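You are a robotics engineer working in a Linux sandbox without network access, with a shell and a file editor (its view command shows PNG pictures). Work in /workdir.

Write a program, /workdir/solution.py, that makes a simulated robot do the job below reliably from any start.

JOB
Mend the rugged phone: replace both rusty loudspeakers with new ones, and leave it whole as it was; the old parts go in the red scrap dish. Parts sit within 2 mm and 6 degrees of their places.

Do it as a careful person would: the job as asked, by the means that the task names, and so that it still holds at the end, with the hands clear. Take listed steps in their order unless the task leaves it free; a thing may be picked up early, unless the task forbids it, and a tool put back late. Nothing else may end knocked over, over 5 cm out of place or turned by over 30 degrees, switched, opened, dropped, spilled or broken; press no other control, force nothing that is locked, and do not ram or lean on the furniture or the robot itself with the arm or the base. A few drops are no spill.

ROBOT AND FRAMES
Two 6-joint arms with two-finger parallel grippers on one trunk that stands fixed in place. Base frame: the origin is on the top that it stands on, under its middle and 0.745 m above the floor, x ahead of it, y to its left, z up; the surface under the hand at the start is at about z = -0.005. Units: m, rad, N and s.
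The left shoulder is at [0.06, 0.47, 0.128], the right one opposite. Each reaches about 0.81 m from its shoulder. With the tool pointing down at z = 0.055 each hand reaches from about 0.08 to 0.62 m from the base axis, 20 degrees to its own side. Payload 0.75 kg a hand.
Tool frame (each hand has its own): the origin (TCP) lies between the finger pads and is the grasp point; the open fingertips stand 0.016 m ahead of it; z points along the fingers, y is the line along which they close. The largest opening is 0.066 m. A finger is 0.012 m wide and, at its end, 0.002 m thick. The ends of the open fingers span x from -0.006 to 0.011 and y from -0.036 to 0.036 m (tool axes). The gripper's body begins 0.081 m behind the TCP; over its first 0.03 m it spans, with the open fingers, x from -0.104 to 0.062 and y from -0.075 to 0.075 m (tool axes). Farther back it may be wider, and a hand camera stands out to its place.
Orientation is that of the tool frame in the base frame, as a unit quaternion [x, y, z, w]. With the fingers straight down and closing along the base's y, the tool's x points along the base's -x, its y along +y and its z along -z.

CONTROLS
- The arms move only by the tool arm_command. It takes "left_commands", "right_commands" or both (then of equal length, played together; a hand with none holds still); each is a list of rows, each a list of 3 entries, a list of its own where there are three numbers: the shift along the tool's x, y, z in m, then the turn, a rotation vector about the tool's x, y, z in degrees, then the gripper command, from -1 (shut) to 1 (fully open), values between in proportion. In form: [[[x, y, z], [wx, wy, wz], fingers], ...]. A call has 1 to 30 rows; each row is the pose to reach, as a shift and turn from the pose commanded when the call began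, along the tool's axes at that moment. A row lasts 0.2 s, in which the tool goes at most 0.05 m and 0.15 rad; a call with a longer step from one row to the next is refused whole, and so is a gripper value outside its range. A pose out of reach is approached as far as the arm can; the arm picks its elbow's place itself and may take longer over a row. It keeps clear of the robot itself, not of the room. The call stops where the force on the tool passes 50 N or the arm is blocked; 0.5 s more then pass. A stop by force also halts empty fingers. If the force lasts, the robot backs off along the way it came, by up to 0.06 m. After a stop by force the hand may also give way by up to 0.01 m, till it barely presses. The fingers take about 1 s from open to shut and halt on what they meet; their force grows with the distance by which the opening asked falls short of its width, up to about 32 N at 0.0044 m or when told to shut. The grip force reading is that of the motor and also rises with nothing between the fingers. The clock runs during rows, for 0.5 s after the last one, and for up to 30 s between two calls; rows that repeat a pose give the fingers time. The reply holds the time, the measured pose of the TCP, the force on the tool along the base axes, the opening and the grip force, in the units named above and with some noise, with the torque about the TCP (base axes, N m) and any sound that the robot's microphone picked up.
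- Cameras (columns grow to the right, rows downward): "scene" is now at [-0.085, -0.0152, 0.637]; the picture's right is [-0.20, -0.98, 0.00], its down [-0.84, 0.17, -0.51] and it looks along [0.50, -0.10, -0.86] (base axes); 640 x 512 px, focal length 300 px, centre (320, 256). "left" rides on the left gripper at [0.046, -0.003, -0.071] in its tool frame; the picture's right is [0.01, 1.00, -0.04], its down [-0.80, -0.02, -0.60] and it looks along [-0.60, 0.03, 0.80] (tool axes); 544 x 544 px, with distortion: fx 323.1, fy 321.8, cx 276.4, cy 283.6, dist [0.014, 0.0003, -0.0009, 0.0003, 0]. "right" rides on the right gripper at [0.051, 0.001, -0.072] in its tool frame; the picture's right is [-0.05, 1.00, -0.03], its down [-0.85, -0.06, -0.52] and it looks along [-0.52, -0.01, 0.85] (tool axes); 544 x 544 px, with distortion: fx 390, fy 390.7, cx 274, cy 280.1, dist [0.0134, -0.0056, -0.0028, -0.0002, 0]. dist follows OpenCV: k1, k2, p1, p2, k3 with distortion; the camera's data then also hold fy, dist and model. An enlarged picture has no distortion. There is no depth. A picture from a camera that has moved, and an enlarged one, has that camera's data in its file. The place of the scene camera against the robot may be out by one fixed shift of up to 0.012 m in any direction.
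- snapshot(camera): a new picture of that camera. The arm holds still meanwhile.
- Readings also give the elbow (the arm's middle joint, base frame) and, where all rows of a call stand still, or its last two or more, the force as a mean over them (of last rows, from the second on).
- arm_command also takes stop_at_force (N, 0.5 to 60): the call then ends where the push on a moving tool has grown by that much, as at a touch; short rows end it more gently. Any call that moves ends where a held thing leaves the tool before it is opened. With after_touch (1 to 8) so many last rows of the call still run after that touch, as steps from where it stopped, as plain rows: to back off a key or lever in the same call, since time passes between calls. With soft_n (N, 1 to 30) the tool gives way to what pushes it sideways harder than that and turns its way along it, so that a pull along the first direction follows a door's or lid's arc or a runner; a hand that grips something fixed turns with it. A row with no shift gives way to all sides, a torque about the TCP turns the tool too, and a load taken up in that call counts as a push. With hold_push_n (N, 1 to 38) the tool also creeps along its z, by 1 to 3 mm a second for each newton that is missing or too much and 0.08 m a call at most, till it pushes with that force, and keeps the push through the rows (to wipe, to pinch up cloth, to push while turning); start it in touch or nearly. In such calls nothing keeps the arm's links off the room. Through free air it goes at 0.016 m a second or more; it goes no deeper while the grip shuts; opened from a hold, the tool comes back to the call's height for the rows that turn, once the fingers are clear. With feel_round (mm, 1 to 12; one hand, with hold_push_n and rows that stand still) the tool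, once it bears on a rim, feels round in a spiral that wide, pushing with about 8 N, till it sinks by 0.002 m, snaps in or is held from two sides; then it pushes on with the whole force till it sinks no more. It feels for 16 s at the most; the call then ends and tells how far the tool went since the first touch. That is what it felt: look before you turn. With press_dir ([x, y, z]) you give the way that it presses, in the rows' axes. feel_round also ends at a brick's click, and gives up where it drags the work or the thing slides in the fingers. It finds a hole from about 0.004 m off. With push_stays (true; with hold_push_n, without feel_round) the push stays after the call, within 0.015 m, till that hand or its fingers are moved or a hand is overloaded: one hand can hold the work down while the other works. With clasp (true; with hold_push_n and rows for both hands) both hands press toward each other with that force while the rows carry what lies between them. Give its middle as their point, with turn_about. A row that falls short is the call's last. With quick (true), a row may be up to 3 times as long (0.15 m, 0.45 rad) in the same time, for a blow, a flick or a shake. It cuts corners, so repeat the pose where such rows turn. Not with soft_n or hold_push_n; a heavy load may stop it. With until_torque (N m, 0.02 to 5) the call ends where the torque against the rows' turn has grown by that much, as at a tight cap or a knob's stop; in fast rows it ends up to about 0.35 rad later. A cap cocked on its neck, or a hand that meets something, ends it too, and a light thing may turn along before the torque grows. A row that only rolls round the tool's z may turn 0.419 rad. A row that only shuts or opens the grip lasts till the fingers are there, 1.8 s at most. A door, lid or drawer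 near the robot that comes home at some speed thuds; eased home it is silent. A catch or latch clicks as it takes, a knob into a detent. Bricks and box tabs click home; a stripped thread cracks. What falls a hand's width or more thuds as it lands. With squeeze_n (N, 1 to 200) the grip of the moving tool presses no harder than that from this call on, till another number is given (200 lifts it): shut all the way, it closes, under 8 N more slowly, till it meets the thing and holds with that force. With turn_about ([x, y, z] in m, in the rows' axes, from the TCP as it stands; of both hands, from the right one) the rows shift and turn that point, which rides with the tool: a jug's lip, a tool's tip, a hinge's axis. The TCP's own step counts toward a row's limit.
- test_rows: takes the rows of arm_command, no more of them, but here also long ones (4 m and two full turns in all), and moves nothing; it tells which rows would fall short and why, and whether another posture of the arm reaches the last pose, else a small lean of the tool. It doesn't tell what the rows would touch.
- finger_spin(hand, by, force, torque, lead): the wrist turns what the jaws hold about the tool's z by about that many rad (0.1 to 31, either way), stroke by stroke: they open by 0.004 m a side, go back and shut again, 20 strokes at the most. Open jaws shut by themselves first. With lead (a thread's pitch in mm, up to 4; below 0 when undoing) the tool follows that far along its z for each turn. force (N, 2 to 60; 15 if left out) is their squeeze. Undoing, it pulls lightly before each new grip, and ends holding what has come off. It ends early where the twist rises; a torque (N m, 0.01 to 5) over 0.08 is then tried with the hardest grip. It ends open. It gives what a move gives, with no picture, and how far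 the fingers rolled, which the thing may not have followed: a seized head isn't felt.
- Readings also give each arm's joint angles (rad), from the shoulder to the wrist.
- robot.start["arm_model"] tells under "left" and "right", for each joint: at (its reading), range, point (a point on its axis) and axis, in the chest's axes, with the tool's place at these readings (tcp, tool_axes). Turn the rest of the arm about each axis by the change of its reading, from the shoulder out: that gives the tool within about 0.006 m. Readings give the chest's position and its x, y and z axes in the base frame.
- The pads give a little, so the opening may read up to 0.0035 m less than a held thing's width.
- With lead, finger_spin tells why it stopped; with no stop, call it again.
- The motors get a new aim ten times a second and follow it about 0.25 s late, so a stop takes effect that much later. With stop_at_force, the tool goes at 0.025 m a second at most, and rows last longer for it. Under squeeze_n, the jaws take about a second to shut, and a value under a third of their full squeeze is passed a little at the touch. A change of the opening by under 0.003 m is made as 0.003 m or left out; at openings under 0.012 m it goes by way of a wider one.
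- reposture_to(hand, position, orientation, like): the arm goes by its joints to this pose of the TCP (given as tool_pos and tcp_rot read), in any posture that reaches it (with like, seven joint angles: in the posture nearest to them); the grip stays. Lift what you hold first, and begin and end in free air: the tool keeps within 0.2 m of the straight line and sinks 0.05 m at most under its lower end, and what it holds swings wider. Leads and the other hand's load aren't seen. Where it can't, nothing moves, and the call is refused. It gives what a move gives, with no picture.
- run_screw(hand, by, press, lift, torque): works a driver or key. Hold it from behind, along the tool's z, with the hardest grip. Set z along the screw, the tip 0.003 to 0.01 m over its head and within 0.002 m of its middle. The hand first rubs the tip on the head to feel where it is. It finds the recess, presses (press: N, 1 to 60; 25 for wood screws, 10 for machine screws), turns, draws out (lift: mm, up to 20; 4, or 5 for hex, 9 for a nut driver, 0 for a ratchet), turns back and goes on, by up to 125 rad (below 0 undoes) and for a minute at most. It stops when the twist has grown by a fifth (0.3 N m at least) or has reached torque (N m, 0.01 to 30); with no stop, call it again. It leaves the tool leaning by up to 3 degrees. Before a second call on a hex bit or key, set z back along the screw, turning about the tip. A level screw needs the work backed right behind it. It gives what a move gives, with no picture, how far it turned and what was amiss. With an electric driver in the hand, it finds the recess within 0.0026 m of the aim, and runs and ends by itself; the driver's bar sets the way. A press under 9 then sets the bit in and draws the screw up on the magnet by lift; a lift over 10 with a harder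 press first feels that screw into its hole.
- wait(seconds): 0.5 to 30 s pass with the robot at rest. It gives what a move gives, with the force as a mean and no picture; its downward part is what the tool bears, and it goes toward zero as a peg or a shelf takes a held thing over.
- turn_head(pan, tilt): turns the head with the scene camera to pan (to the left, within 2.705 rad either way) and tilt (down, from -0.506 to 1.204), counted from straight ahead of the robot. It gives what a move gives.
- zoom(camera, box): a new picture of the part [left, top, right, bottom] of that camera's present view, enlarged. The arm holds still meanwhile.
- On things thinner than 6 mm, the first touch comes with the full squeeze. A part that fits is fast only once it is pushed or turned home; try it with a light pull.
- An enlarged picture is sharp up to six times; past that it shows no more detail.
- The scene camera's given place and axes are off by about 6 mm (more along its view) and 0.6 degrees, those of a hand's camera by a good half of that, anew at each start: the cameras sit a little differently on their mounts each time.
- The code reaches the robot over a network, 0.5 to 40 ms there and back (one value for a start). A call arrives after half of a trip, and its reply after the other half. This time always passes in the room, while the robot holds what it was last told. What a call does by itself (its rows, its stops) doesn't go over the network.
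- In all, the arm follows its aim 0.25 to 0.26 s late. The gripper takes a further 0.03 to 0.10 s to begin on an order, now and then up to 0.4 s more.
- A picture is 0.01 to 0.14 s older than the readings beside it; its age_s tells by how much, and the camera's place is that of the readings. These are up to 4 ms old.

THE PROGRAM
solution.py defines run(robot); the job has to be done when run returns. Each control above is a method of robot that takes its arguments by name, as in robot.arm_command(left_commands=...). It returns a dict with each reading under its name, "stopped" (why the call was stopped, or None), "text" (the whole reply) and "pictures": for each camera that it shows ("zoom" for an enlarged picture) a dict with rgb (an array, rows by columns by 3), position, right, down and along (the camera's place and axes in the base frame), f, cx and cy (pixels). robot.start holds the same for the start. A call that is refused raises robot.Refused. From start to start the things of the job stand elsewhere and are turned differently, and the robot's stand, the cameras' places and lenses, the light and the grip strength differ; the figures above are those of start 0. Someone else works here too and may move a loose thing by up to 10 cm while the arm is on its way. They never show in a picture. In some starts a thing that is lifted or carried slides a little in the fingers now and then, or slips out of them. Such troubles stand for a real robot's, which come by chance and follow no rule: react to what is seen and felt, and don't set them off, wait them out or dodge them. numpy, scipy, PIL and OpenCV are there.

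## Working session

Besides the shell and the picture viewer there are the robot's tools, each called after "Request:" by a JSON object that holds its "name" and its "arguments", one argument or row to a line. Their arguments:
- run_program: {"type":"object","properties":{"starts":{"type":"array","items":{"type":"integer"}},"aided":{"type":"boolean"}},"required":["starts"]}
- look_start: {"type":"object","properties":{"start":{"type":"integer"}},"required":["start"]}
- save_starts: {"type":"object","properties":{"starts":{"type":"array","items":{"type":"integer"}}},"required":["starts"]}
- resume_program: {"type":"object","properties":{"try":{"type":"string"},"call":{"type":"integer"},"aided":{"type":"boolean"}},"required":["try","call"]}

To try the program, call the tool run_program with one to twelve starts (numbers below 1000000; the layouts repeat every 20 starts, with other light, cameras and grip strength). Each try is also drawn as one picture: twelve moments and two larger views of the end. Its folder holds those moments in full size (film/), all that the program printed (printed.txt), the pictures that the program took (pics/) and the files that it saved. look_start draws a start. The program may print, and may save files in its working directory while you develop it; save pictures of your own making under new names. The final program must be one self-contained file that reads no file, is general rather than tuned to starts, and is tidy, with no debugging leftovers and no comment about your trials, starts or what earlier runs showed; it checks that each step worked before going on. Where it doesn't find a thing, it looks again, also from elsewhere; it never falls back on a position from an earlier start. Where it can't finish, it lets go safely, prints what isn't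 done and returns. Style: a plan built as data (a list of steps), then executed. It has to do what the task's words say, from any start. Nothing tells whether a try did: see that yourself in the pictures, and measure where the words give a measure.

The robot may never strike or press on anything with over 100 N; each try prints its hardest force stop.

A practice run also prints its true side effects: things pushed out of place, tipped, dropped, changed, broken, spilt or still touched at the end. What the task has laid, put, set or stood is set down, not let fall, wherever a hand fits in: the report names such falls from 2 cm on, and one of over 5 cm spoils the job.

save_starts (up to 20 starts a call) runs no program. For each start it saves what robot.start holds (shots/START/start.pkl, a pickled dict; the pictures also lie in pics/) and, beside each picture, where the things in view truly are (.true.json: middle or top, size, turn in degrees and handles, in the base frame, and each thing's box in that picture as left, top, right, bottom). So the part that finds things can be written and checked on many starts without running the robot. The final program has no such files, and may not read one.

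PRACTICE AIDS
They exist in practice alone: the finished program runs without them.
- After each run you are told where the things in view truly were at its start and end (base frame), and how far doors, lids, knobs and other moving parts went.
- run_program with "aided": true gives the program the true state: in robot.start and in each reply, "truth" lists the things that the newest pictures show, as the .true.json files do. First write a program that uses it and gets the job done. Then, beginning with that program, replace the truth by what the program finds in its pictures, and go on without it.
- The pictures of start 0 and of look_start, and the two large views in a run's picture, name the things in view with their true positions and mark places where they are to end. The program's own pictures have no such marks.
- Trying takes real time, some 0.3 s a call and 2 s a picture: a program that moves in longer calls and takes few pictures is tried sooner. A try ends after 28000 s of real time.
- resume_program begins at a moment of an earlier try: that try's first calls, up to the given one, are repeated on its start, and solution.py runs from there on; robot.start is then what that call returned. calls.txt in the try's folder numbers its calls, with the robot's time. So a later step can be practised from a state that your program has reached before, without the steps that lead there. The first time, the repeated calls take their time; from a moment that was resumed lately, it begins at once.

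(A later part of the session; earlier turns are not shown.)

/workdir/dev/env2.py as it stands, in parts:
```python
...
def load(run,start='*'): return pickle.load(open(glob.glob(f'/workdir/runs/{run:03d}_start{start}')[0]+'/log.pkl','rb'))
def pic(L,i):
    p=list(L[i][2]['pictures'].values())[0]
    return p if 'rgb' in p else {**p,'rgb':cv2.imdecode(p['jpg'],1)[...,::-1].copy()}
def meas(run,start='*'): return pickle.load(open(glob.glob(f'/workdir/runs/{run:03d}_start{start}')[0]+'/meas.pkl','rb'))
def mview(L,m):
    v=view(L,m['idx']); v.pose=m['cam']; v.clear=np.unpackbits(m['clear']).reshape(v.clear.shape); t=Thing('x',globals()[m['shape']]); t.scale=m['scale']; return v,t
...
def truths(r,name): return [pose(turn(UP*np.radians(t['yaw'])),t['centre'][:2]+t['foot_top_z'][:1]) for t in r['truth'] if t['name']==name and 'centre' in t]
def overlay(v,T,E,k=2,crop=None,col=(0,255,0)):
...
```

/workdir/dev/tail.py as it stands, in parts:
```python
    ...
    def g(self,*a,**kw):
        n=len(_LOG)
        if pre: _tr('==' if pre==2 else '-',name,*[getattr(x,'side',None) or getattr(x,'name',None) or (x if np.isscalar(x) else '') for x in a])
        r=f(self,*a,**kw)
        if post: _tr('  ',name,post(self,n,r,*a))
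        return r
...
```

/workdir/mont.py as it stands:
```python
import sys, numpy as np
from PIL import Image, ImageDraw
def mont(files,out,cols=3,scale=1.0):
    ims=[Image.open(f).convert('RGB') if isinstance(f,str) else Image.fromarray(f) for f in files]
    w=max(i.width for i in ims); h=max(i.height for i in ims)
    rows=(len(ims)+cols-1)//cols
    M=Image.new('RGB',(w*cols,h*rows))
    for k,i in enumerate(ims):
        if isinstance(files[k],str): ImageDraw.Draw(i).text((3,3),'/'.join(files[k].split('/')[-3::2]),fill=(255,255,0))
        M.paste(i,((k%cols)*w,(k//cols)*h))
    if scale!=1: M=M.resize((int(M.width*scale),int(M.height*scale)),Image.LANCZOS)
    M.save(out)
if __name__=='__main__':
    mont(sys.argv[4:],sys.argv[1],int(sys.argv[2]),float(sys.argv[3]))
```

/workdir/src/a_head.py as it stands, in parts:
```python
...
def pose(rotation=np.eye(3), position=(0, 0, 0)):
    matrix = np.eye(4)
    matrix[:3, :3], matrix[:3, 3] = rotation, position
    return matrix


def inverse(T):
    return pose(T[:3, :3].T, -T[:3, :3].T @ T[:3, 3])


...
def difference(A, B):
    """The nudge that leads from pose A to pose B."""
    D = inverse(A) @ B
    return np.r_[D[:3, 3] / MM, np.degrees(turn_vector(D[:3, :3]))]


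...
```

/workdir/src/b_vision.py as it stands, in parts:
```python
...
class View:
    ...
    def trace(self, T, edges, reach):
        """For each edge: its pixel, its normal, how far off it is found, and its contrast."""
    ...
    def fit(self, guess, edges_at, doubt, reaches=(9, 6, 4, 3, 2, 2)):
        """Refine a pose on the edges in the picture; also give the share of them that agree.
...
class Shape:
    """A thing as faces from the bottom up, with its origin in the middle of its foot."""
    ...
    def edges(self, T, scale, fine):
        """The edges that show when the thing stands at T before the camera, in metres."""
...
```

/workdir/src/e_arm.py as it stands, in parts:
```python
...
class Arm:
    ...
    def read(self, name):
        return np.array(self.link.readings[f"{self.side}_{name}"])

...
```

```bash
cd /workdir && cat dev/tail.py dev/env2.py mv.py build.sh
```

```text
# ---- dev logging
import pickle, traceback, time as _time
np.set_printoptions(precision=1,suppress=True,linewidth=250)
_LOG=[]; _TR=[]; _state={'setbacks':0}
def _tr(*a): _TR.append(f'{len(_LOG)-1} '+' '.join(str(x) for x in a))
def _slim(r):
    d={k:v for k,v in r.items() if k!='pictures'}
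    d['pictures']={c:{**{k:v for k,v in p.items() if k!='rgb'},'jpg':cv2.imencode('.jpg',np.ascontiguousarray(p['rgb'][...,::-1]),[1,96,cv2.IMWRITE_JPEG_SAMPLING_FACTOR,0x111111])[1]} for c,p in r['pictures'].items()}
    return d
_call=Link.call
def _c(self,control,**kw):
    r=_call(self,control,**kw); _LOG.append((control,kw,_slim(r)))
    ex=[l for l in r['text'].split('\n') if l.startswith('heard') or 'short' in l]
    if ex or r['stopped']: _tr('!!',ex,r['stopped'] or '')
    return r
Link.call=_c
_vi=View.__init__
def _v(self,p): _vi(self,p); self.idx=len(_LOG)-1
View.__init__=_v
_MEAS=[]; _m=Thing.measure
def _mm(self,view,guess,span,*a,**kw):
    T,q=_m(self,view,guess,span,*a,**kw); sh=[k for k,v in globals().items() if v is self.shape][0]
    _MEAS.append(dict(idx=view.idx,shape=sh,scale=self.scale,cam=view.pose.copy(),guess=guess.copy(),T=T.copy(),q=q,span=span,a=a,kw=kw,clear=np.packbits(view.clear)))
    _tr('    m%d'%(len(_MEAS)-1),_LOG[view.idx][1].get('camera'),sh,round(q,2),difference(guess,T)); return T,q
Thing.measure=_mm
def _wrap(cls,name,post=None,pre=False):
    f=getattr(cls,name)
    def g(self,*a,**kw):
        n=len(_LOG)
        if pre: _tr('==' if pre==2 else '-',name,*[getattr(x,'side',None) or getattr(x,'name',None) or (x if np.isscalar(x) else '') for x in a])
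        r=f(self,*a,**kw)
        if post: _tr('  ',name,post(self,n,r,*a))
        return r
    setattr(cls,name,g)
def _zf(s,n,r,*a): return ' '.join(f"{l[2][s.side+'_tool_pos'][2]*1e3:.1f}/{l[2][s.side+'_ft_force'][2]:.0f}" for l in _LOG[n:])
for n_ in 'get_ready open_phone scrap fit_speaker close_phone'.split(): _wrap(Job,n_,pre=2)
for n_ in 'pick_up lay_down insert press_home pin'.split(): _wrap(Job,n_,pre=1)
_wrap(Arm,'lower',_zf); _wrap(Arm,'press',_zf); _wrap(Job,'pull',lambda s,n,r,a,f:f'{r} '+_zf(a,n,r))
_wrap(Arm,'settle',lambda s,n,r,g,*a:f'{len(_LOG)-n} {difference(g,s.tip())} bias {s.bias*1e3}')
_wrap(Arm,'grasp',lambda s,n,r,t,h:f"w {s.read('width')} of {2*t.shape.half[1]*t.scale:.1f} hold {difference(h,s.hold)} lean {np.degrees(np.arccos(-h[2,2])):.0f} q {s.joints()}")
_wrap(Arm,'calibrate',lambda s,n,r:f'{r} {s.mount[:3,3]*1e3}')
_wrap(Job,'resize',lambda s,n,r,k:round(float(k),4))
_wrap(Job,'seat_error',lambda s,n,r,t,seat:difference(s.phone.pose@seat,t.pose))
class _Abort(BaseException): pass
_si=Setback.__init__
def _s(self,*a):
    _si(self,*a); _tr('SETBACK',*a); _state['setbacks']+=1
    if _state['setbacks']>MAX_SETBACKS: traceback.print_stack(limit=5); raise _Abort()
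Setback.__init__=_s
_run=run
def run(robot):
    _LOG.append(('start',{},_slim(robot.start)))
    try: _run(robot)
    except _Abort: print('aborted',_TR[-1])
    finally:
        pickle.dump(_LOG,open('log.pkl','wb')); pickle.dump(_MEAS,open('meas.pkl','wb')); open('trace.txt','w').write('\n'.join(_TR)+'\n')
import sys,glob,json,pickle,os,time; sys.path[:0]=['/workdir']
for f in sorted(glob.glob('/workdir/src/[a-y]_*.py')): exec(compile(open(f).read(),f,'exec'))
from mont import mont
np.set_printoptions(precision=2,suppress=True,linewidth=200)
def load(run,start='*'): return pickle.load(open(glob.glob(f'/workdir/runs/{run:03d}_start{start}')[0]+'/log.pkl','rb'))
def pic(L,i):
    p=list(L[i][2]['pictures'].values())[0]
    return p if 'rgb' in p else {**p,'rgb':cv2.imdecode(p['jpg'],1)[...,::-1].copy()}
def meas(run,start='*'): return pickle.load(open(glob.glob(f'/workdir/runs/{run:03d}_start{start}')[0]+'/meas.pkl','rb'))
def mview(L,m):
    v=view(L,m['idx']); v.pose=m['cam']; v.clear=np.unpackbits(m['clear']).reshape(v.clear.shape); t=Thing('x',globals()[m['shape']]); t.scale=m['scale']; return v,t
def view(L,i):
    v=View(pic(L,i)); v.rgb=pic(L,i)['rgb']; return v
if os.path.exists('/workdir/tmp/a.png'): os.remove('/workdir/tmp/a.png')
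def lastr(L,i):
    while 'left_tool_pos' not in L[i][2]: i-=1
    return L[i][2]
def truths(r,name): return [pose(turn(UP*np.radians(t['yaw'])),t['centre'][:2]+t['foot_top_z'][:1]) for t in r['truth'] if t['name']==name and 'centre' in t]
def overlay(v,T,E,k=2,crop=None,col=(0,255,0)):
    im=cv2.resize((255*(v.rgb/255.)**.7).astype(np.uint8),None,fx=k,fy=k,interpolation=cv2.INTER_CUBIC)
    uv,n,off,c=v.trace(T,E,2); sh=v.shows(uv)
    for p,o,cc in zip((uv[sh]+.5)*k-.5,off[sh],c[sh]):
        cv2.circle(im,(int(p[0]*8),int(p[1]*8)),10,col if abs(o)<1 and cc>4 else (255,0,255),-1,cv2.LINE_AA,3)
    if crop:
        c=np.clip(((uv[sh].min(0)+uv[sh].max(0))/2*k).astype(int)-crop//2,0,None) if sh.any() else (0,0); im=im[c[1]:c[1]+crop,c[0]:c[0]+crop]
    return np.ascontiguousarray(im)
# mv.py RUN START cols scale m-indices (or pN for plain log picture): overlay of logged measurements
exec(open('/workdir/dev/env2.py').read())
run,st=int(sys.argv[1]),sys.argv[2]; L=load(run,st); M=meas(run,st); ims=[]
for a in sys.argv[5:]:
    if a[0]=='p': im=pic(L,int(a[1:]))['rgb']
    else:
        m=M[int(a)]; v,t=mview(L,m); T=inverse(v.pose)@m['T']; small=t.shape.half[0]<20; im=overlay(v,T,t.shape.edges(T,t.scale,True),2 if small else 1,544 if small else None)
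    cv2.putText(im,a,(5,25),0,.8,(255,255,0),2); ims.append(im)
mont(ims,'/workdir/tmp/a.png',int(sys.argv[3]),float(sys.argv[4]))
#!/bin/bash
cd /workdir; cat src/[a-y]_*.py > solution.py
if [ "$1" = dev ]; then cat dev/tail.py >> solution.py; echo "MAX_SETBACKS=${2:-99}" >> solution.py; fi
python3 lint.py solution.py
```

Request:
{"name": "run_program", "arguments": {
  "starts": [20,3,0],
  "aided": true
}}

```text
start 20: the program ran to its end; ended at 65 s after 69 calls; force stops 0; side effects: none; picture: runs/024_start20/film.png
truly, at the start (base frame, m): clamped rugged phone middle [0.229, 0.09, 0.017], turned -114.0 degrees; new loudspeaker middle [0.225, -0.119, 0.011], turned -96.0 degrees; new loudspeaker middle [0.142, -0.109, 0.011], turned -79.0 degrees; phone back cover middle [0.229, 0.09, 0.032], turned -114.0 degrees; red scrap dish top [0.138, -0.189, 0.004], turned -99.0 degrees; rugged phone leaflet middle [0.449, 0.006, 0.125], turned -88.0 degrees; phone job board middle [0.198, 0.017, 0.001], turned -91.0 degrees; red scrap dish middle [0.138, -0.189, 0.008], turned -99.0 degrees
truly, at the end (base frame, m): clamped rugged phone middle [0.229, 0.09, 0.017], turned -114.0 degrees; rugged phone battery middle [0.234, 0.102, 0.029], turned -114.0 degrees; new loudspeaker middle [0.225, -0.119, 0.011], turned -96.0 degrees; new loudspeaker middle [0.142, -0.109, 0.011], turned -79.0 degrees; phone back cover middle [0.295, 0.354, 0.001], turned 0.0 degrees; rusty loudspeaker middle [0.248, 0.133, 0.03], turned -114.0 degrees; rusty loudspeaker middle [0.22, 0.071, 0.03], turned 66.0 degrees; red scrap dish top [0.138, -0.189, 0.004], turned -99.0 degrees; red scrap dish middle [0.138, -0.189, 0.008], turned -99.0 degrees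; lead box middle [0.068, -0.657, 0.034], turned -37.0 degrees; wrapped phone middle [0.202, -0.758, 0.003], turned -10.0 degrees; phone job board middle [0.198, 0.017, 0.001], turned -91.0 degrees; teal mailer left inner wall middle [0.008, -0.732, -0.004], turned to 0.0 degrees (shut 90.0, open 0.0); teal mailer left lid wing middle [0.176, -0.813, -0.004], turned to 0.0 degrees (shut 90.0, open 0.0); rugged phone leaflet middle [0.449, 0.006, 0.125], turned -88.0 degrees; teal mailer left back ear middle [0.09, -0.803, -0.004], turned to 0.0 degrees (shut 90.0, open 0.0)
truly, parts that move: teal mailer left inner wall turns from 90 (shut) to 0 (open) degrees: 0 at the start, 0 to 0 on the way, 0 at the end; teal mailer left lid wing turns from 90 (shut) to 0 (open) degrees: 0 at the start, 0 to 0 on the way, 0 at the end; teal mailer left back ear turns from 90 (shut) to 0 (open) degrees: 0 at the start, 0 to 0 on the way, 0 at the end; teal mailer left wall top turns from 90 (shut) to 0 (open) degrees: 0 at the start, 0 to 0 on the way, 0 at the end
Trying again to put the first rusty loudspeaker in the dish: the phone is nowhere to be seen.
  File "solution.py", line 1138, in g
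    r=f(self,*a,**kw)
  File "solution.py", line 971, in scrap
    self.survey(self.phone, dish, *self.rusty[:index + 1])
  File "solution.py", line 765, in survey
    self.find(thing)
  File "solution.py", line 775, in find
    raise Setback(f"the {thing.name} is nowhere to be seen")
  File "solution.py", line 1155, in _s
    if _state['setbacks']>MAX_SETBACKS: traceback.print_stack(limit=5); raise _Abort()
aborted 69 SETBACK the phone is nowhere to be seen

start 3: the program ran to its end; ended at 18 s after 16 calls; force stops 0; side effects: none; picture: runs/024_start3/film.png
truly, at the start (base frame, m): clamped rugged phone middle [0.259, 0.112, 0.018], turned -71.0 degrees; new loudspeaker middle [0.288, -0.026, 0.013], turned -81.0 degrees; new loudspeaker middle [0.221, -0.043, 0.013], turned -72.0 degrees; phone back cover middle [0.259, 0.112, 0.032], turned -71.0 degrees; red scrap dish top [0.269, -0.135, 0.007], turned -124.0 degrees; red scrap dish middle [0.269, -0.135, 0.011], turned -124.0 degrees; phone job board middle [0.228, 0.093, 0.003], turned -76.0 degrees; rugged phone leaflet middle [0.492, 0.094, 0.121], turned -82.0 degrees
truly, at the end (base frame, m): clamped rugged phone middle [0.259, 0.112, 0.018], turned -71.0 degrees; new loudspeaker middle [0.288, -0.026, 0.013], turned -81.0 degrees; new loudspeaker middle [0.221, -0.043, 0.013], turned -72.0 degrees; phone back cover middle [0.259, 0.112, 0.032], turned -71.0 degrees; red scrap dish top [0.269, -0.135, 0.007], turned -124.0 degrees; red scrap dish middle [0.269, -0.135, 0.011], turned -124.0 degrees; phone job board middle [0.228, 0.093, 0.003], turned -76.0 degrees; rugged phone leaflet middle [0.492, 0.094, 0.121], turned -82.0 degrees
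Trying again to find the phone, the dish and the new loudspeakers: the left fingers are not clear in their camera.
  File "solution.py", line 1160, in run
    try: _run(robot)
  File "solution.py", line 1097, in run
    if step(*arguments):
  File "solution.py", line 1138, in g
    r=f(self,*a,**kw)
  File "solution.py", line 902, in get_ready
    raise Setback(f"the {arm.side} fingers are not clear in their camera")
  File "solution.py", line 1155, in _s
    if _state['setbacks']>MAX_SETBACKS: traceback.print_stack(limit=5); raise _Abort()
aborted 16 SETBACK the left fingers are not clear in their camera

start 0: the program ran to its end; ended at 105 s after 106 calls; force stops 0; side effects: none; picture: runs/024_start0/film.png
truly, at the start (base frame, m): clamped rugged phone middle [0.229, 0.09, 0.017], turned -114.0 degrees; new loudspeaker middle [0.225, -0.119, 0.011], turned -96.0 degrees; new loudspeaker middle [0.142, -0.109, 0.011], turned -79.0 degrees; phone back cover middle [0.229, 0.09, 0.032], turned -114.0 degrees; red scrap dish top [0.138, -0.189, 0.004], turned -99.0 degrees; rugged phone leaflet middle [0.449, 0.006, 0.125], turned -88.0 degrees; phone job board middle [0.198, 0.017, 0.001], turned -91.0 degrees; red scrap dish middle [0.138, -0.189, 0.008], turned -99.0 degrees
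truly, at the end (base frame, m): clamped rugged phone middle [0.229, 0.089, 0.017], turned -114.0 degrees; rugged phone battery middle [0.234, 0.101, 0.029], turned -114.0 degrees; new loudspeaker middle [0.225, -0.119, 0.012], turned -96.0 degrees; new loudspeaker middle [0.142, -0.109, 0.011], turned -79.0 degrees; phone back cover middle [0.3, 0.372, 0.001], turned 0.0 degrees; rusty loudspeaker middle [0.248, 0.132, 0.03], turned -114.0 degrees; rusty loudspeaker middle [0.22, 0.07, 0.03], turned 66.0 degrees; red scrap dish top [0.138, -0.19, 0.004], turned -99.0 degrees; red scrap dish middle [0.138, -0.19, 0.008], turned -99.0 degrees; lead box middle [0.068, -0.657, 0.034], turned -37.0 degrees; wrapped phone middle [0.202, -0.758, 0.003], turned -10.0 degrees; phone job board middle [0.198, 0.016, 0.001], turned -91.0 degrees; rugged phone leaflet middle [0.449, 0.006, 0.125], turned -88.0 degrees; teal mailer left back ear middle [0.09, -0.803, -0.004], turned to 0.0 degrees (shut 90.0, open 0.0)
truly, parts that move: teal mailer left inner wall turns from 90 (shut) to 0 (open) degrees: 0 at the start, 0 to 0 on the way, 0 at the end; teal mailer left lid wing turns from 90 (shut) to 0 (open) degrees: 0 at the start, 0 to 0 on the way, 0 at the end; teal mailer left back ear turns from 90 (shut) to 0 (open) degrees: 0 at the start, 0 to 0 on the way, 0 at the end; teal mailer left wall top turns from 90 (shut) to 0 (open) degrees: 0 at the start, 0 to 0 on the way, 0 at the end
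Trying again to put the first rusty loudspeaker in the dish: the phone is nowhere to be seen.
  File "solution.py", line 1138, in g
    r=f(self,*a,**kw)
  File "solution.py", line 971, in scrap
    self.survey(self.phone, dish, *self.rusty[:index + 1])
  File "solution.py", line 765, in survey
    self.find(thing)
  File "solution.py", line 775, in find
    raise Setback(f"the {thing.name} is nowhere to be seen")
  File "solution.py", line 1155, in _s
    if _state['setbacks']>MAX_SETBACKS: traceback.print_stack(limit=5); raise _Abort()
aborted 106 SETBACK the phone is nowhere to be seen
```

```bash
cd /workdir && sed -i 's/traceback.print_stack(limit=5); raise _Abort()/_tr("".join(traceback.format_stack(limit=7))); raise _Abort()/' dev/tail.py; cat runs/024_start0/trace.txt; cat runs/024_start3/trace.txt
```

```text
0 == get_ready
3    calibrate True [  2.2 -16.7 101.7]
5    calibrate True [ 0.6 -6.  97.4]
7     m0 scene SHUT_PHONE 0.71 [-4.8  0.5 -8.7 -1.9  2.3 -3.3]
8     m1 scene SHUT_PHONE 0.78 [-5.   0.8 -8.6  0.1  1.3 -3.9]
8    resize 0.9866
9     m2 scene DISH 1.0 [-2.6  4.2 -5.9  0.1 -3.3  0.1]
10     m3 scene DISH 0.82 [ -5.9   5.9 -13.5   0.6  -3.6  -0.1]
11     m4 scene NEW 0.96 [-0.7 -4.   8.4  1.4  0.1  3.5]
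12     m5 scene NEW 0.85 [-1.2 -7.1 13.8  0.4  0.4  3.4]
13     m6 scene NEW 0.96 [-0.7 -4.   8.3  1.4  0.1  3.4]
14     m7 scene NEW 0.73 [-1.6 -9.6 18.2  0.5  0.   3.2]
14 == open_phone
16     m8 scene SHUT_PHONE 0.78 [ 0.   0.1 -0.   0.1  1.3 -0. ]
16    resize 0.9866
18     m9 left COVER 1.0 [ 8.7 -4.3 -7.5 -1.8  0.3 -0.5]
20    settle 1 [ 0.8  0.3 -0.3 -0.   0.3  0. ] bias [-0.4  0.8 -4.3  2.7  2.7 -6.4]
21     m10 left COVER 1.0 [ 0.4  1.4 -0.  -0.  -0.1  0. ]
29    settle 7 [-0.1  0.5 -0.   0.   0.  -0.2] bias [ 0.9 -3.6 -0.5  4.8  2.6 -0.9]
30     m11 left COVER 1.0 [ 0.1  0.4 -0.5  0.   0.  -0.2]
31    grasp w 0.0571 of 57.1 hold [-0.2  0.1 -0.6 -0.  -0.  -0.3] lean 30 q [ 0.9  0.2  2.   0.7  0.8 -1.5]
31    resize 1.0035
35    pull False 47.8/-7 47.8/-7 47.8/-6 47.9/2
35 - pin right 180
38     m12 right SHUT_PHONE 0.74 [  6.7 -15.7  -0.2  -1.8   3.   -1.1]
43    settle 4 [-0.3 -1.2  0.2  0.4  0.1 -0.3] bias [ -0.1  -2.   -1.5  10.   -2.4 -10. ]
44     m13 right SHUT_PHONE 0.64 [ 3.6  1.  -1.2  0.2 -0.2  0.1]
47    settle 3 [ 1.6  0.1  0.3  0.1  0.5 -0.4] bias [ -0.5  -3.9  -1.5  10.   -4.4 -10. ]
48     m14 right SHUT_PHONE 0.7 [ 0.   0.3  0.5  0.   0.  -0. ]
55    lower 52.4/2 48.8/2 47.8/2 45.7/2 45.6/4 45.7/7
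62    press 45.5/7 45.3/11 45.2/13 45.2/18 45.0/21 45.0/24 44.8/27
66 !! ['heard: pop'] 
66    pull True 47.8/-4 47.8/-5 48.2/-9 54.2/-3
73     m15 left COVER 1.0 [ 1.   0.1 -1.2 -0.1  0.   0.1]
73 - lay_down left 
89    lower 36.2/3 33.3/2 31.5/2 29.2/2 27.1/2 25.0/2 23.9/2 21.9/2 19.7/2 17.9/2 17.5/6 16.6/13
92 == open_phone
96     m16 scene OPEN_PHONE 0.71 [-9.2 14.  -9.2  0.1  0.5  0.7]
97     m17 scene COVER 1.0 [ 8.3  7.6 -1.3  0.4 -0.7 -0.3]
97 == scrap 0
99     m18 scene OPEN_PHONE 0.64 [-3.8  4.1 -8.7  0.5  1.7  0.6]
100     m19 scene OPEN_PHONE 0.94 [-3.5  2.2 -9.4  0.6  1.9 -3.8]
101     m20 scene OPEN_PHONE 0.63 [-3.6  2.  -9.7  0.7  1.8 -3.7]
101     m21 scene OPEN_PHONE 0.27 [-0.6  3.1 -1.6 -4.6  0.6  0.7]
101     m22 scene OPEN_PHONE 0.34 [  7.4  17.3 -13.7  -0.7   2.4  -0.8]
101     m23 scene OPEN_PHONE 0.4 [-4.8  6.1 -0.3  1.5  0.7 -0.8]
101 SETBACK the phone is nowhere to be seen
101 == scrap 0
103     m24 scene OPEN_PHONE 0.64 [ -4.8   5.1 -10.8   0.6   2.    0.7]
104     m25 scene OPEN_PHONE 0.94 [-3.6  2.2 -9.5  0.6  2.1 -3.7]
105     m26 scene OPEN_PHONE 0.64 [-3.3  1.7 -9.   0.6  1.7 -3.8]
105     m27 scene OPEN_PHONE 0.28 [-1.4 -1.3  0.1  4.6  0.3  0.6]
105     m28 scene OPEN_PHONE 0.43 [-5.1  6.7 -0.8  1.4  1.3 -0.4]
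106     m29 scene OPEN_PHONE 0.3 [-4.2 -0.3  6.2  1.2 -0.2  0.8]
106     m30 scene OPEN_PHONE 0.36 [  6.3  18.9 -15.3  -0.6   2.2  -1.2]
106 SETBACK the phone is nowhere to be seen
0 == get_ready
3    calibrate False [  5.5 -14.6  97.4]
5    calibrate False [  5.4 -14.3  97.2]
7    calibrate False [  5.5 -14.6  97.5]
7 SETBACK the left fingers are not clear in their camera
9 == get_ready
12    calibrate False [  5.5 -14.5  97.4]
14    calibrate False [  5.5 -14.6  97.4]
16    calibrate False [  5.5 -14.6  97.4]
16 SETBACK the left fingers are not clear in their camera
```

```bash
cd /workdir && python3 mv.py 24 0 3 1.0 18 19 20 1 7 p3; python3 - <<'E'
exec(open('dev/env2.py').read().replace("if os.path.exists('/workdir/tmp/a.png'): os.remove('/workdir/tmp/a.png')",""))
L=load(24,0)
for i in (98,99,100,101):
    p=pic(L,i); print(L[i][0],L[i][1],{k:v for k,v in p.items() if k not in('rgb','jpg')},p['rgb'].shape)
E
```

```text
snapshot {'camera': 'scene'} {'position': array([-0.09,  0.  ,  0.63]), 'right': array([ 0.05, -1.  ,  0.  ]), 'down': array([-0.89, -0.05, -0.46]), 'along': array([ 0.45,  0.02, -0.89]), 'f': 300.0, 'cx': 320.0, 'cy': 256.0, 'age_s': 0.069} (512, 640, 3)
zoom {'camera': 'scene', 'box': [231.86977223141943, 210.0424917358068, 338.64083383806485, 295.4593410211231]} {'position': array([-0.09,  0.  ,  0.63]), 'right': array([ 0.05, -1.  ,  0.  ]), 'down': array([-0.89, -0.05, -0.46]), 'along': array([ 0.45,  0.02, -0.89]), 'f': 1796.6, 'cx': 528.1, 'cy': 275.5, 'age_s': 0.079} (512, 640, 3)
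zoom {'camera': 'scene', 'box': [69.75831932287375, 53.57463734235537, 530.6581230483013, 422.2944803226974]} {'position': array([-0.09,  0.  ,  0.63]), 'right': array([ 0.05, -1.  ,  0.  ]), 'down': array([-0.89, -0.05, -0.46]), 'along': array([ 0.45,  0.02, -0.89]), 'f': 416.6, 'cx': 347.4, 'cy': 281.1, 'age_s': 0.081} (512, 640, 3)
zoom {'camera': 'scene', 'box': [232.35595252495108, 209.10008049854108, 338.9410293053077, 294.3681419228264]} {'position': array([-0.09,  0.  ,  0.63]), 'right': array([ 0.05, -1.  ,  0.  ]), 'down': array([-0.89, -0.05, -0.46]), 'along': array([ 0.45,  0.02, -0.89]), 'f': 1800.8, 'cx': 526.2, 'cy': 281.5, 'age_s': 0.078} (512, 640, 3)
```

View /workdir/tmp/a.png

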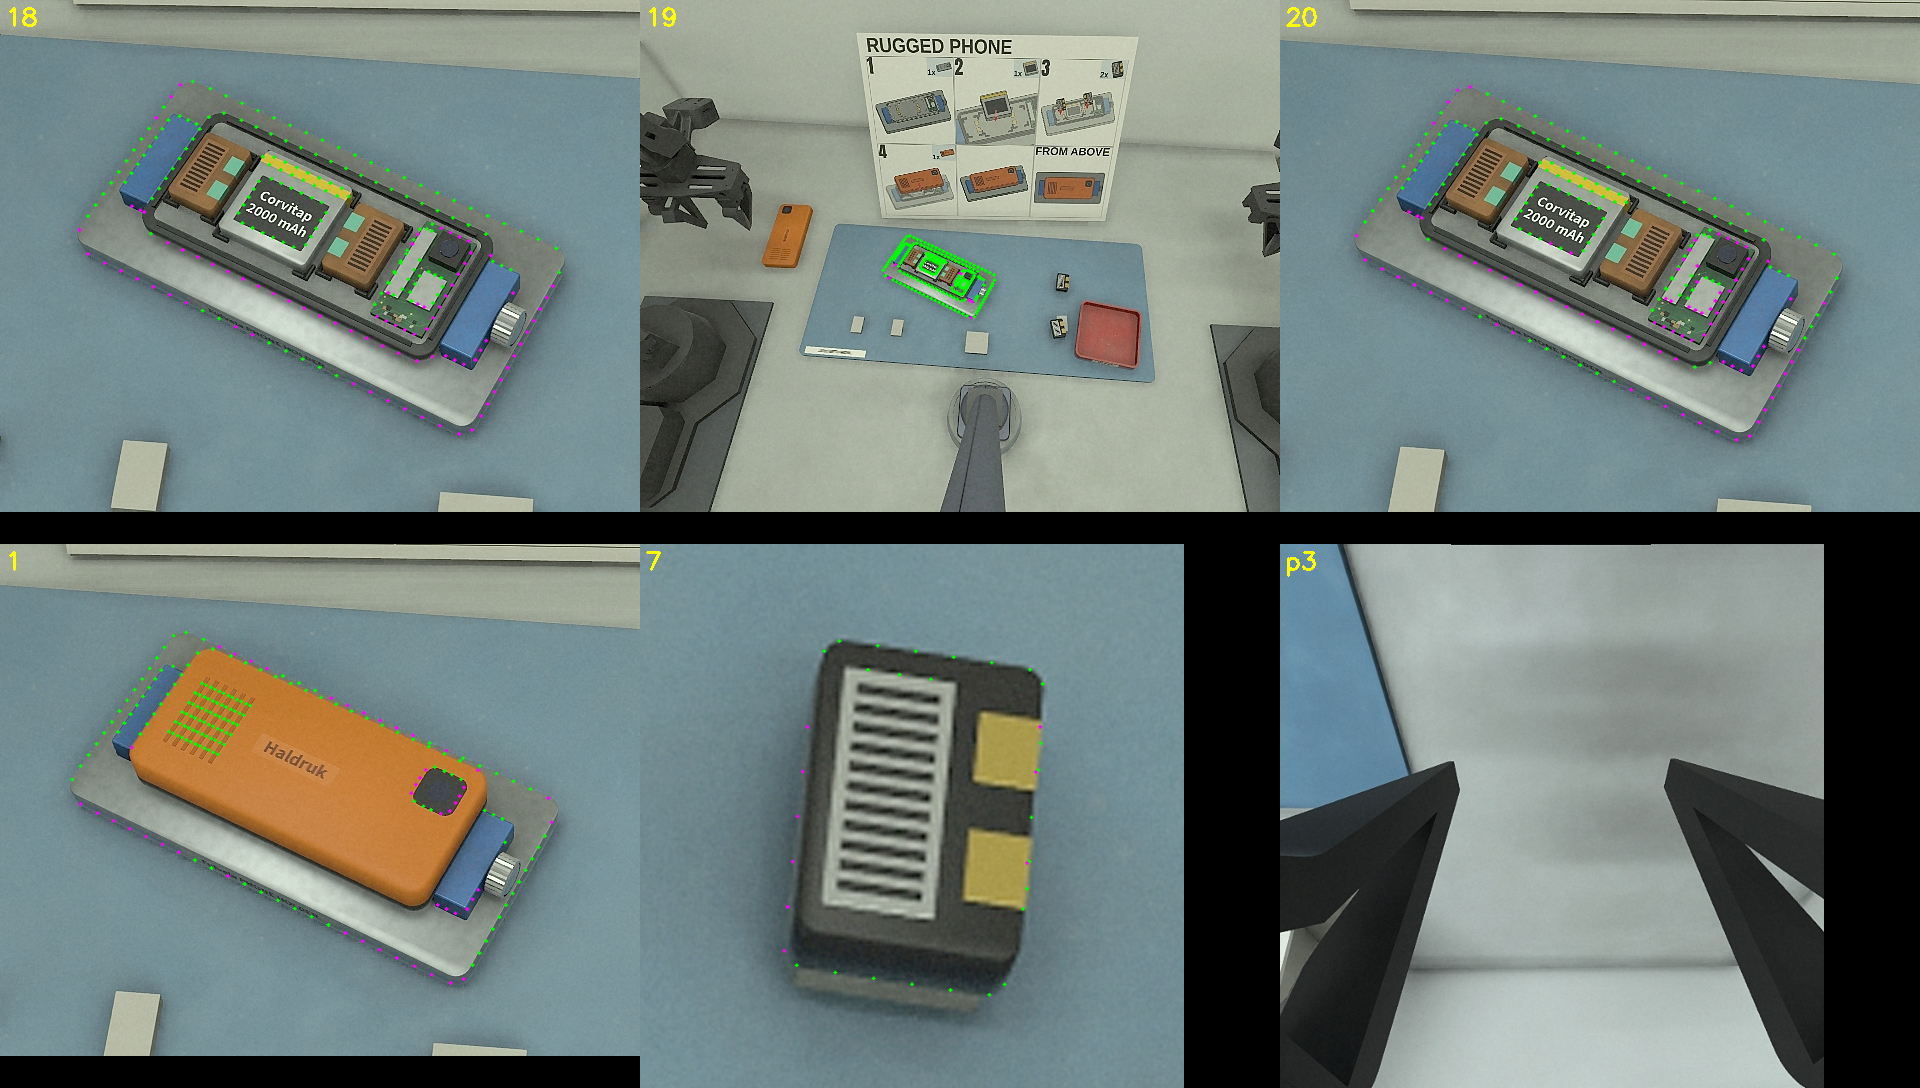

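```bash
cd /workdir && cat > tmp/res.py <<'E'
exec(open('/workdir/dev/env2.py').read())
def res(run,st,k,reach=5):
    L=load(run,st); M=meas(run,st); m=M[k]; v,t=mview(L,m); T=inverse(v.pose)@m['T']
    print('--',run,st,k,m['shape'],m['q'],m['scale'],'px/mm',v.focal[0]/T[2,3]*1e-3)
    for f in t.shape.faces:
        if f.key is None: continue
        S=Shape([g if g is f else g._replace(key=None) for g in t.shape.faces],(1,1,1),1)
        E=S.edges(T,t.scale,True)
        if not len(E): continue
        uv,n,off,c=v.trace(T,E,reach)
        out=[]
        for d in ((1,0),(-1,0),(0,1),(0,-1)):
            s=(E[:,6:8]@np.array(d)>0.99)&(c>4)
            out.append(f'{np.median(off[s]):5.1f}({s.sum():2d})' if s.any() else '   -     ')
        print(f'{f.x:6.1f} {f.y:5.1f} {f.length:6.1f}',*out)
if __name__=='__main__':
  for k in sys.argv[3:]: res(int(sys.argv[1]),sys.argv[2],int(k))
E
python3 tmp/res.py 24 0 18 1 12 14; cat tmp/b1.py | head -60; python3 - <<'E'
exec(open('/workdir/dev/env2.py').read())
L=load(24,0)
for t in L[98][2].get('truth',[]): print(t)
E
```

```text
-- 24 0 18 OPEN_PHONE 0.6382978723404256 1.003454231433506 px/mm 2.481926594738903
   0.0   0.0  176.0  -1.9(12)  -0.3(12)  -0.0(21)  -0.8( 8)
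 -70.7   0.0   14.0    -        0.3( 8)  -0.2( 3)   1.4( 2)
  70.7   0.0   14.0  -3.8( 4)    -       -0.2( 3)   1.7( 3)
   0.0   0.0  128.0    -        0.3( 8)   0.1(16)  -1.4(16)
  46.9   0.0   22.4   1.6( 8)   0.4( 8)   1.2( 5)   1.1( 5)
  40.0   2.5    5.9   0.7( 4)  -0.8( 6)   0.0( 2)   1.0( 2)
  51.0  -5.0    9.9   0.8( 3)  -0.8( 3)  -0.6( 3)   1.1( 3)
 -13.0  15.0   38.4  -0.3( 1)  -0.2( 1)   0.0( 7)   0.1( 7)
 -13.0  -3.0   29.9  -0.3( 5)   0.7( 5)  -0.2( 6)   0.8( 6)
-- 24 0 1 SHUT_PHONE 0.784688995215311 1.0 px/mm 2.487690826867164
   0.0   0.0  176.0  -0.0(12)  -0.1(12)  -3.7(21)   0.4( 9)
 -70.7   0.0   14.0    -        0.2( 8)  -0.6( 1)    -     
  70.7   0.0   14.0  -1.1( 4)    -       -0.1( 3)   2.1( 3)
   0.0   0.0  128.1    -        0.3( 8)  -0.0(16)    -     
  50.1  13.0   17.1   3.0( 2)  -2.4( 2)   0.1( 2)   0.8( 2)
 -53.2   0.0    1.8   0.0( 6)   0.4( 6)    -         -     
 -49.2   0.0    1.8   0.1( 6)   0.3( 6)    -         -     
 -45.2   0.0    1.8   0.2( 6)   0.2( 6)    -         -     
 -41.2   0.0    1.8   0.3( 6)  -0.0( 6)    -         -     
 -37.2   0.0    1.8   0.4( 6)  -0.1( 6)    -         -     
 -33.2   0.0    1.8   0.5( 6)  -0.2( 6)    -         -     
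-- 24 0 12 SHUT_PHONE 0.7398843930635838 1.003454231433506 px/mm 1.7776143475853392
   0.0   0.0  176.0    -         -       -0.0(18)  -0.0( 4)
  70.7   0.0   14.0   0.3( 4)   0.4( 8)  -0.6( 3)  -0.3( 3)
   0.0   0.0  128.1   0.9( 8)  -0.0( 6)    -       -0.0(16)
  50.1  13.0   17.1  -0.0( 2)   0.4( 2)   0.1( 2)  -0.1( 2)
 -53.2   0.0    1.8   2.8( 1)   0.5( 5)    -         -     
 -49.2   0.0    1.8   3.1( 3)   3.4( 5)    -         -     
 -45.2   0.0    1.8   1.7( 6)   0.1( 5)    -         -     
 -41.2   0.0    1.8   1.8( 4)   0.0( 5)    -         -     
 -37.2   0.0    1.8   3.9( 6)  -3.0( 5)    -         -     
 -33.2   0.0    1.8   0.7( 6)   0.2( 6)    -         -     
-- 24 0 14 SHUT_PHONE 0.6984126984126984 1.003454231433506 px/mm 2.319876401629289
   0.0   0.0  176.0    -         -       -0.1(17)   0.0( 4)
  70.7   0.0   14.0   0.0( 4)   2.6( 8)   0.3( 3)  -0.2( 3)
   0.0   0.0  128.1  -0.1( 8)  -0.2( 2)    -        0.1(16)
  50.1  13.0   17.1   0.5( 2)   0.6( 2)  -0.1( 2)   0.1( 2)
 -53.2   0.0    1.8   3.1( 1)   0.3( 2)    -         -     
 -49.2   0.0    1.8   3.3( 2)   2.7( 2)    -         -     
 -45.2   0.0    1.8   1.0( 2)   5.1( 2)    -         -     
 -41.2   0.0    1.8   3.0( 3)   3.7( 2)    -         -     
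 -37.2   0.0    1.8   3.5( 3)   4.8( 1)    -         -     
 -33.2   0.0    1.8   0.8( 3)   4.1( 2)    -         -     
exec(open('dev/env2.py').read()); exec(open('dev/bundle.py').read())
F=pickle.load(open('tmp/fits.pkl','rb'))
P=dict(pz=12,pl=176,pw=84,pr=6,pwall=12,jx=71,jz=22,jw=40,jwall=10,rr=7,rwall=9,rc=.3,rw=58,ax=39.7,ay=3.3,az=27,al=6,aw=31,bx=51,by=-4.2,bz=27,bl=10,bw=14,
 gx=47.3,gz=26,gl=22,gw=44,yy=14.8,yz=32.6,yl=38,yw=4,lx=-13,ly=-3,lz=32.6,ll=30,lw=22,s1=-47.2,s2=21.2,sz=25,sh=8,sl=20,sw=30,sr=2.5,sc=.6,kx=-3,kz=8.2,kw=1,kp=2,dx=7.2,dy=6,dz=8.1,dl=6,dw=7,fl=10,fw=24,fz=8.1,cz=24.8,ch=11.9,cl=128,cw=57.9,qx=50,qy=13,qz=12.1)
def make(P):
    g=type('g',(),P)
    def sp(x,k,z,new):
        return [Face(x,0,z+g.sh,g.sl,g.sw,g.sr,BLACK,DARK if new else WARM,g.sh,g.sc),Face(x+k*g.kx,0,z+g.fz,g.fl,g.fw,0,BLACK,LIGHT if new else None)]+[Face(x+k*g.dx,y*g.dy,z+g.dz,g.dl,g.dw,0,BLACK,YELLOW if new else GREEN) for y in(-1,1)]+[Face(x+k*g.kx,y*g.kp,z+g.kz,7.6,g.kw,0,BLACK,DARK if new else NOT_RED) for y in range(-5,6)]
    H=[Face(0,0,g.pz,g.pl,g.pw,g.pr,STEEL,WARM,g.pwall,1)]+[Face(k*g.jx,0,g.jz,14,g.jw,0,STEEL,BLUE,g.jwall) for k in(-1,1)]+[HOLDER[3]]
    I=[Face(0,0,24.8,128,g.rw,g.rr,BLACK,DARK,g.rwall,g.rc),Face(g.gx,0,g.gz,g.gl,g.gw,0,BLACK,(-1,1,-.5)),Face(g.ax,g.ay,g.az,g.al,g.aw,0,SILVER,LIGHT),Face(g.bx,g.by,g.bz,g.bl,g.bw,0,SILVER,LIGHT),INSIDE[5],INSIDE[8],Face(g.lx,g.yy,g.yz,g.yl,g.yw,0,BLACK,YELLOW),Face(g.lx,g.ly,g.lz,g.ll,g.lw,0,BLACK,DARK)]
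    C=cover_faces(g.cz+g.ch-11.9); C[0]=C[0]._replace(wall=g.ch,length=g.cl,width=g.cw); C[1]=C[1]._replace(x=g.qx,y=g.qy,z=g.cz+g.qz)
    return dict(open=Shape(H+I+sp(g.s1,1,g.sz,0)+sp(g.s2,-1,g.sz,0),(1,1,1),1),new=Shape(sp(0,1,0,1),(1,1,1),1),shut=Shape(H+[I[0]._replace(key=None)]+C,(1,1,1),1))
obs=[[k,View(p),T,s] for k in('open','new') for p,T,s,q in F[k]]
for run,st,s in((23,3,.943),(23,20,1.0078),(21,6,.966),(18,4,1.074),(18,2,1.062)):
    L=load(run,st); idx=[i for i,l in enumerate(L) if l[0]=='snapshot' and l[1]['camera']!='scene'][:3 if run>18 else 1]
    for i,key,sh in [(i,'shut',SHUT_PHONE) for i in idx]+([(-2,'open',OPEN_PHONE),(-1,'open',OPEN_PHONE)] if run==18 else []):
        v=view(L,i); G=inverse(v.pose)@truths(L[i][2],'clamped rugged phone')[0]; sc,T=v.spot(G,sh,s,.025,(-8,-4,0,4,8),(-10,0,10),1)[0]
        T,q=v.fit(T,lambda T,f:sh.edges(T,s,f),(10,10,10,4,4,10),(14,9,6,4,3,2,2)); print((round(sc,2),round(float(q),2)),end=' ')
        if q>.5: obs.append([key,v,T,s])
print()
P=bundle(P,list(P),make,obs,(4,3,2,2,2)); pickle.dump((P,obs),open('tmp/b1.pkl','wb'))
{'name': 'clamped rugged phone', 'centre': [0.229, 0.089, 0.017], 'size': [0.177, 0.084, 0.032], 'yaw': -114.0, 'tilt': 0, 'foot_top_z': [0.001, 0.033]}
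{'name': 'rugged phone battery', 'centre': [0.234, 0.101, 0.029], 'size': [0.038, 0.038, 0.008], 'yaw': -114.0, 'tilt': 0, 'foot_top_z': [0.026, 0.033]}
{'name': 'new loudspeaker', 'centre': [0.225, -0.119, 0.012], 'size': [0.02, 0.03, 0.008], 'yaw': -96.0, 'tilt': 0, 'foot_top_z': [0.007, 0.016]}
{'name': 'new loudspeaker', 'centre': [0.142, -0.109, 0.011], 'size': [0.02, 0.03, 0.008], 'yaw': -79.0, 'tilt': 0, 'foot_top_z': [0.007, 0.016]}
{'name': 'phone back cover', 'centre': [0.3, 0.372, 0.001], 'size': [0.129, 0.058, 0.012], 'yaw': 0.0, 'tilt': 0, 'foot_top_z': [-0.005, 0.007]}
{'name': 'rusty loudspeaker', 'centre': [0.248, 0.132, 0.03], 'size': [0.02, 0.03, 0.008], 'yaw': -114.0, 'tilt': 0, 'foot_top_z': [0.026, 0.034]}
{'name': 'rusty loudspeaker', 'centre': [0.22, 0.07, 0.03], 'size': [0.02, 0.03, 0.008], 'yaw': 66.0, 'tilt': 0, 'foot_top_z': [0.026, 0.034]}
{'name': 'red scrap dish', 'top': [0.138, -0.19, 0.004], 'size': [0.089, 0.089], 'yaw': -99.0}
{'name': 'red scrap dish', 'centre': [0.138, -0.19, 0.008], 'size': [0.097, 0.097, 0.015], 'yaw': -99.0, 'tilt': 0, 'foot_top_z': [0.001, 0.016]}
{'name': 'lead box', 'centre': [0.068, -0.657, 0.034], 'size': [0.078, 0.041, 0.021], 'yaw': -37.0, 'tilt': 90, 'foot_top_z': [-0.005, 0.073]}
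{'name': 'wrapped phone', 'centre': [0.202, -0.758, 0.003], 'size': [0.129, 0.054, 0.017], 'yaw': -10.0, 'tilt': 0, 'foot_top_z': [-0.005, 0.012]}
{'name': 'phone job board', 'centre': [0.198, 0.016, 0.001], 'size': [0.558, 0.249, 0.013], 'yaw': -91.0, 'tilt': 0, 'foot_top_z': [-0.005, 0.007]}
{'name': 'rugged phone leaflet', 'centre': [0.449, 0.006, 0.125], 'size': [0.413, 0.189, 0.261], 'yaw': -88.0, 'tilt': 0, 'foot_top_z': [-0.005, 0.256]}
{'name': 'teal mailer left back ear', 'centre': [0.09, -0.803, -0.004], 'handles': [[0.086, -0.783, -0.004]], 'moves': 'turns', 'axis': [1.0, -0.02, 0.0], 'pivot': [0.091, -0.827, -0.004], 'now': 0.0, 'shut_open': [90.0, 0.0]}
```

```bash
cd /workdir && cat > tmp/t1.py <<'E'
exec(open('/workdir/dev/env2.py').read())
L=load(24,0); M=meas(24,0); ims=[]
for k in (18,1):
    m=M[k]; v,t=mview(L,m); T=inverse(v.pose)@m['T']; t.scale=1.0078
    G=truths(L[98][2],'clamped rugged phone')[0]
    for it in range(5):
        T,q=v.fit(T,lambda T,f:t.shape.edges(T,t.scale,f),(30,30,30,10,10,10),(9,6,4,3,2,2)); print(q,difference(G,v.pose@T))
    ims.append(overlay(v,T,t.shape.edges(T,t.scale,True),2)[100:950,100:1200])
mont(ims,'tmp/a.png',2,0.9)
E
python3 tmp/t1.py
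```

```text
0.6680851063829787 [-21.41   8.79 -14.94   0.68   2.28   0.47]
0.6723404255319149 [-21.39   8.76 -14.9    0.68   2.27   0.47]
0.6638297872340425 [-21.42   8.79 -14.95   0.68   2.28   0.47]
0.6638297872340425 [-21.42   8.79 -14.96   0.67   2.29   0.47]
0.6638297872340425 [-21.42   8.79 -14.95   0.68   2.28   0.47]
0.7751196172248804 [-21.66   8.16 -14.12   0.06   1.31   0.15]
0.7751196172248804 [-21.63   8.15 -14.07   0.08   1.31   0.15]
0.7799043062200957 [-21.65   8.16 -14.09   0.07   1.31   0.16]
0.7799043062200957 [-21.67   8.15 -14.15  -0.     1.33   0.16]
0.7799043062200957 [-21.68   8.17 -14.17   0.02   1.32   0.15]
```

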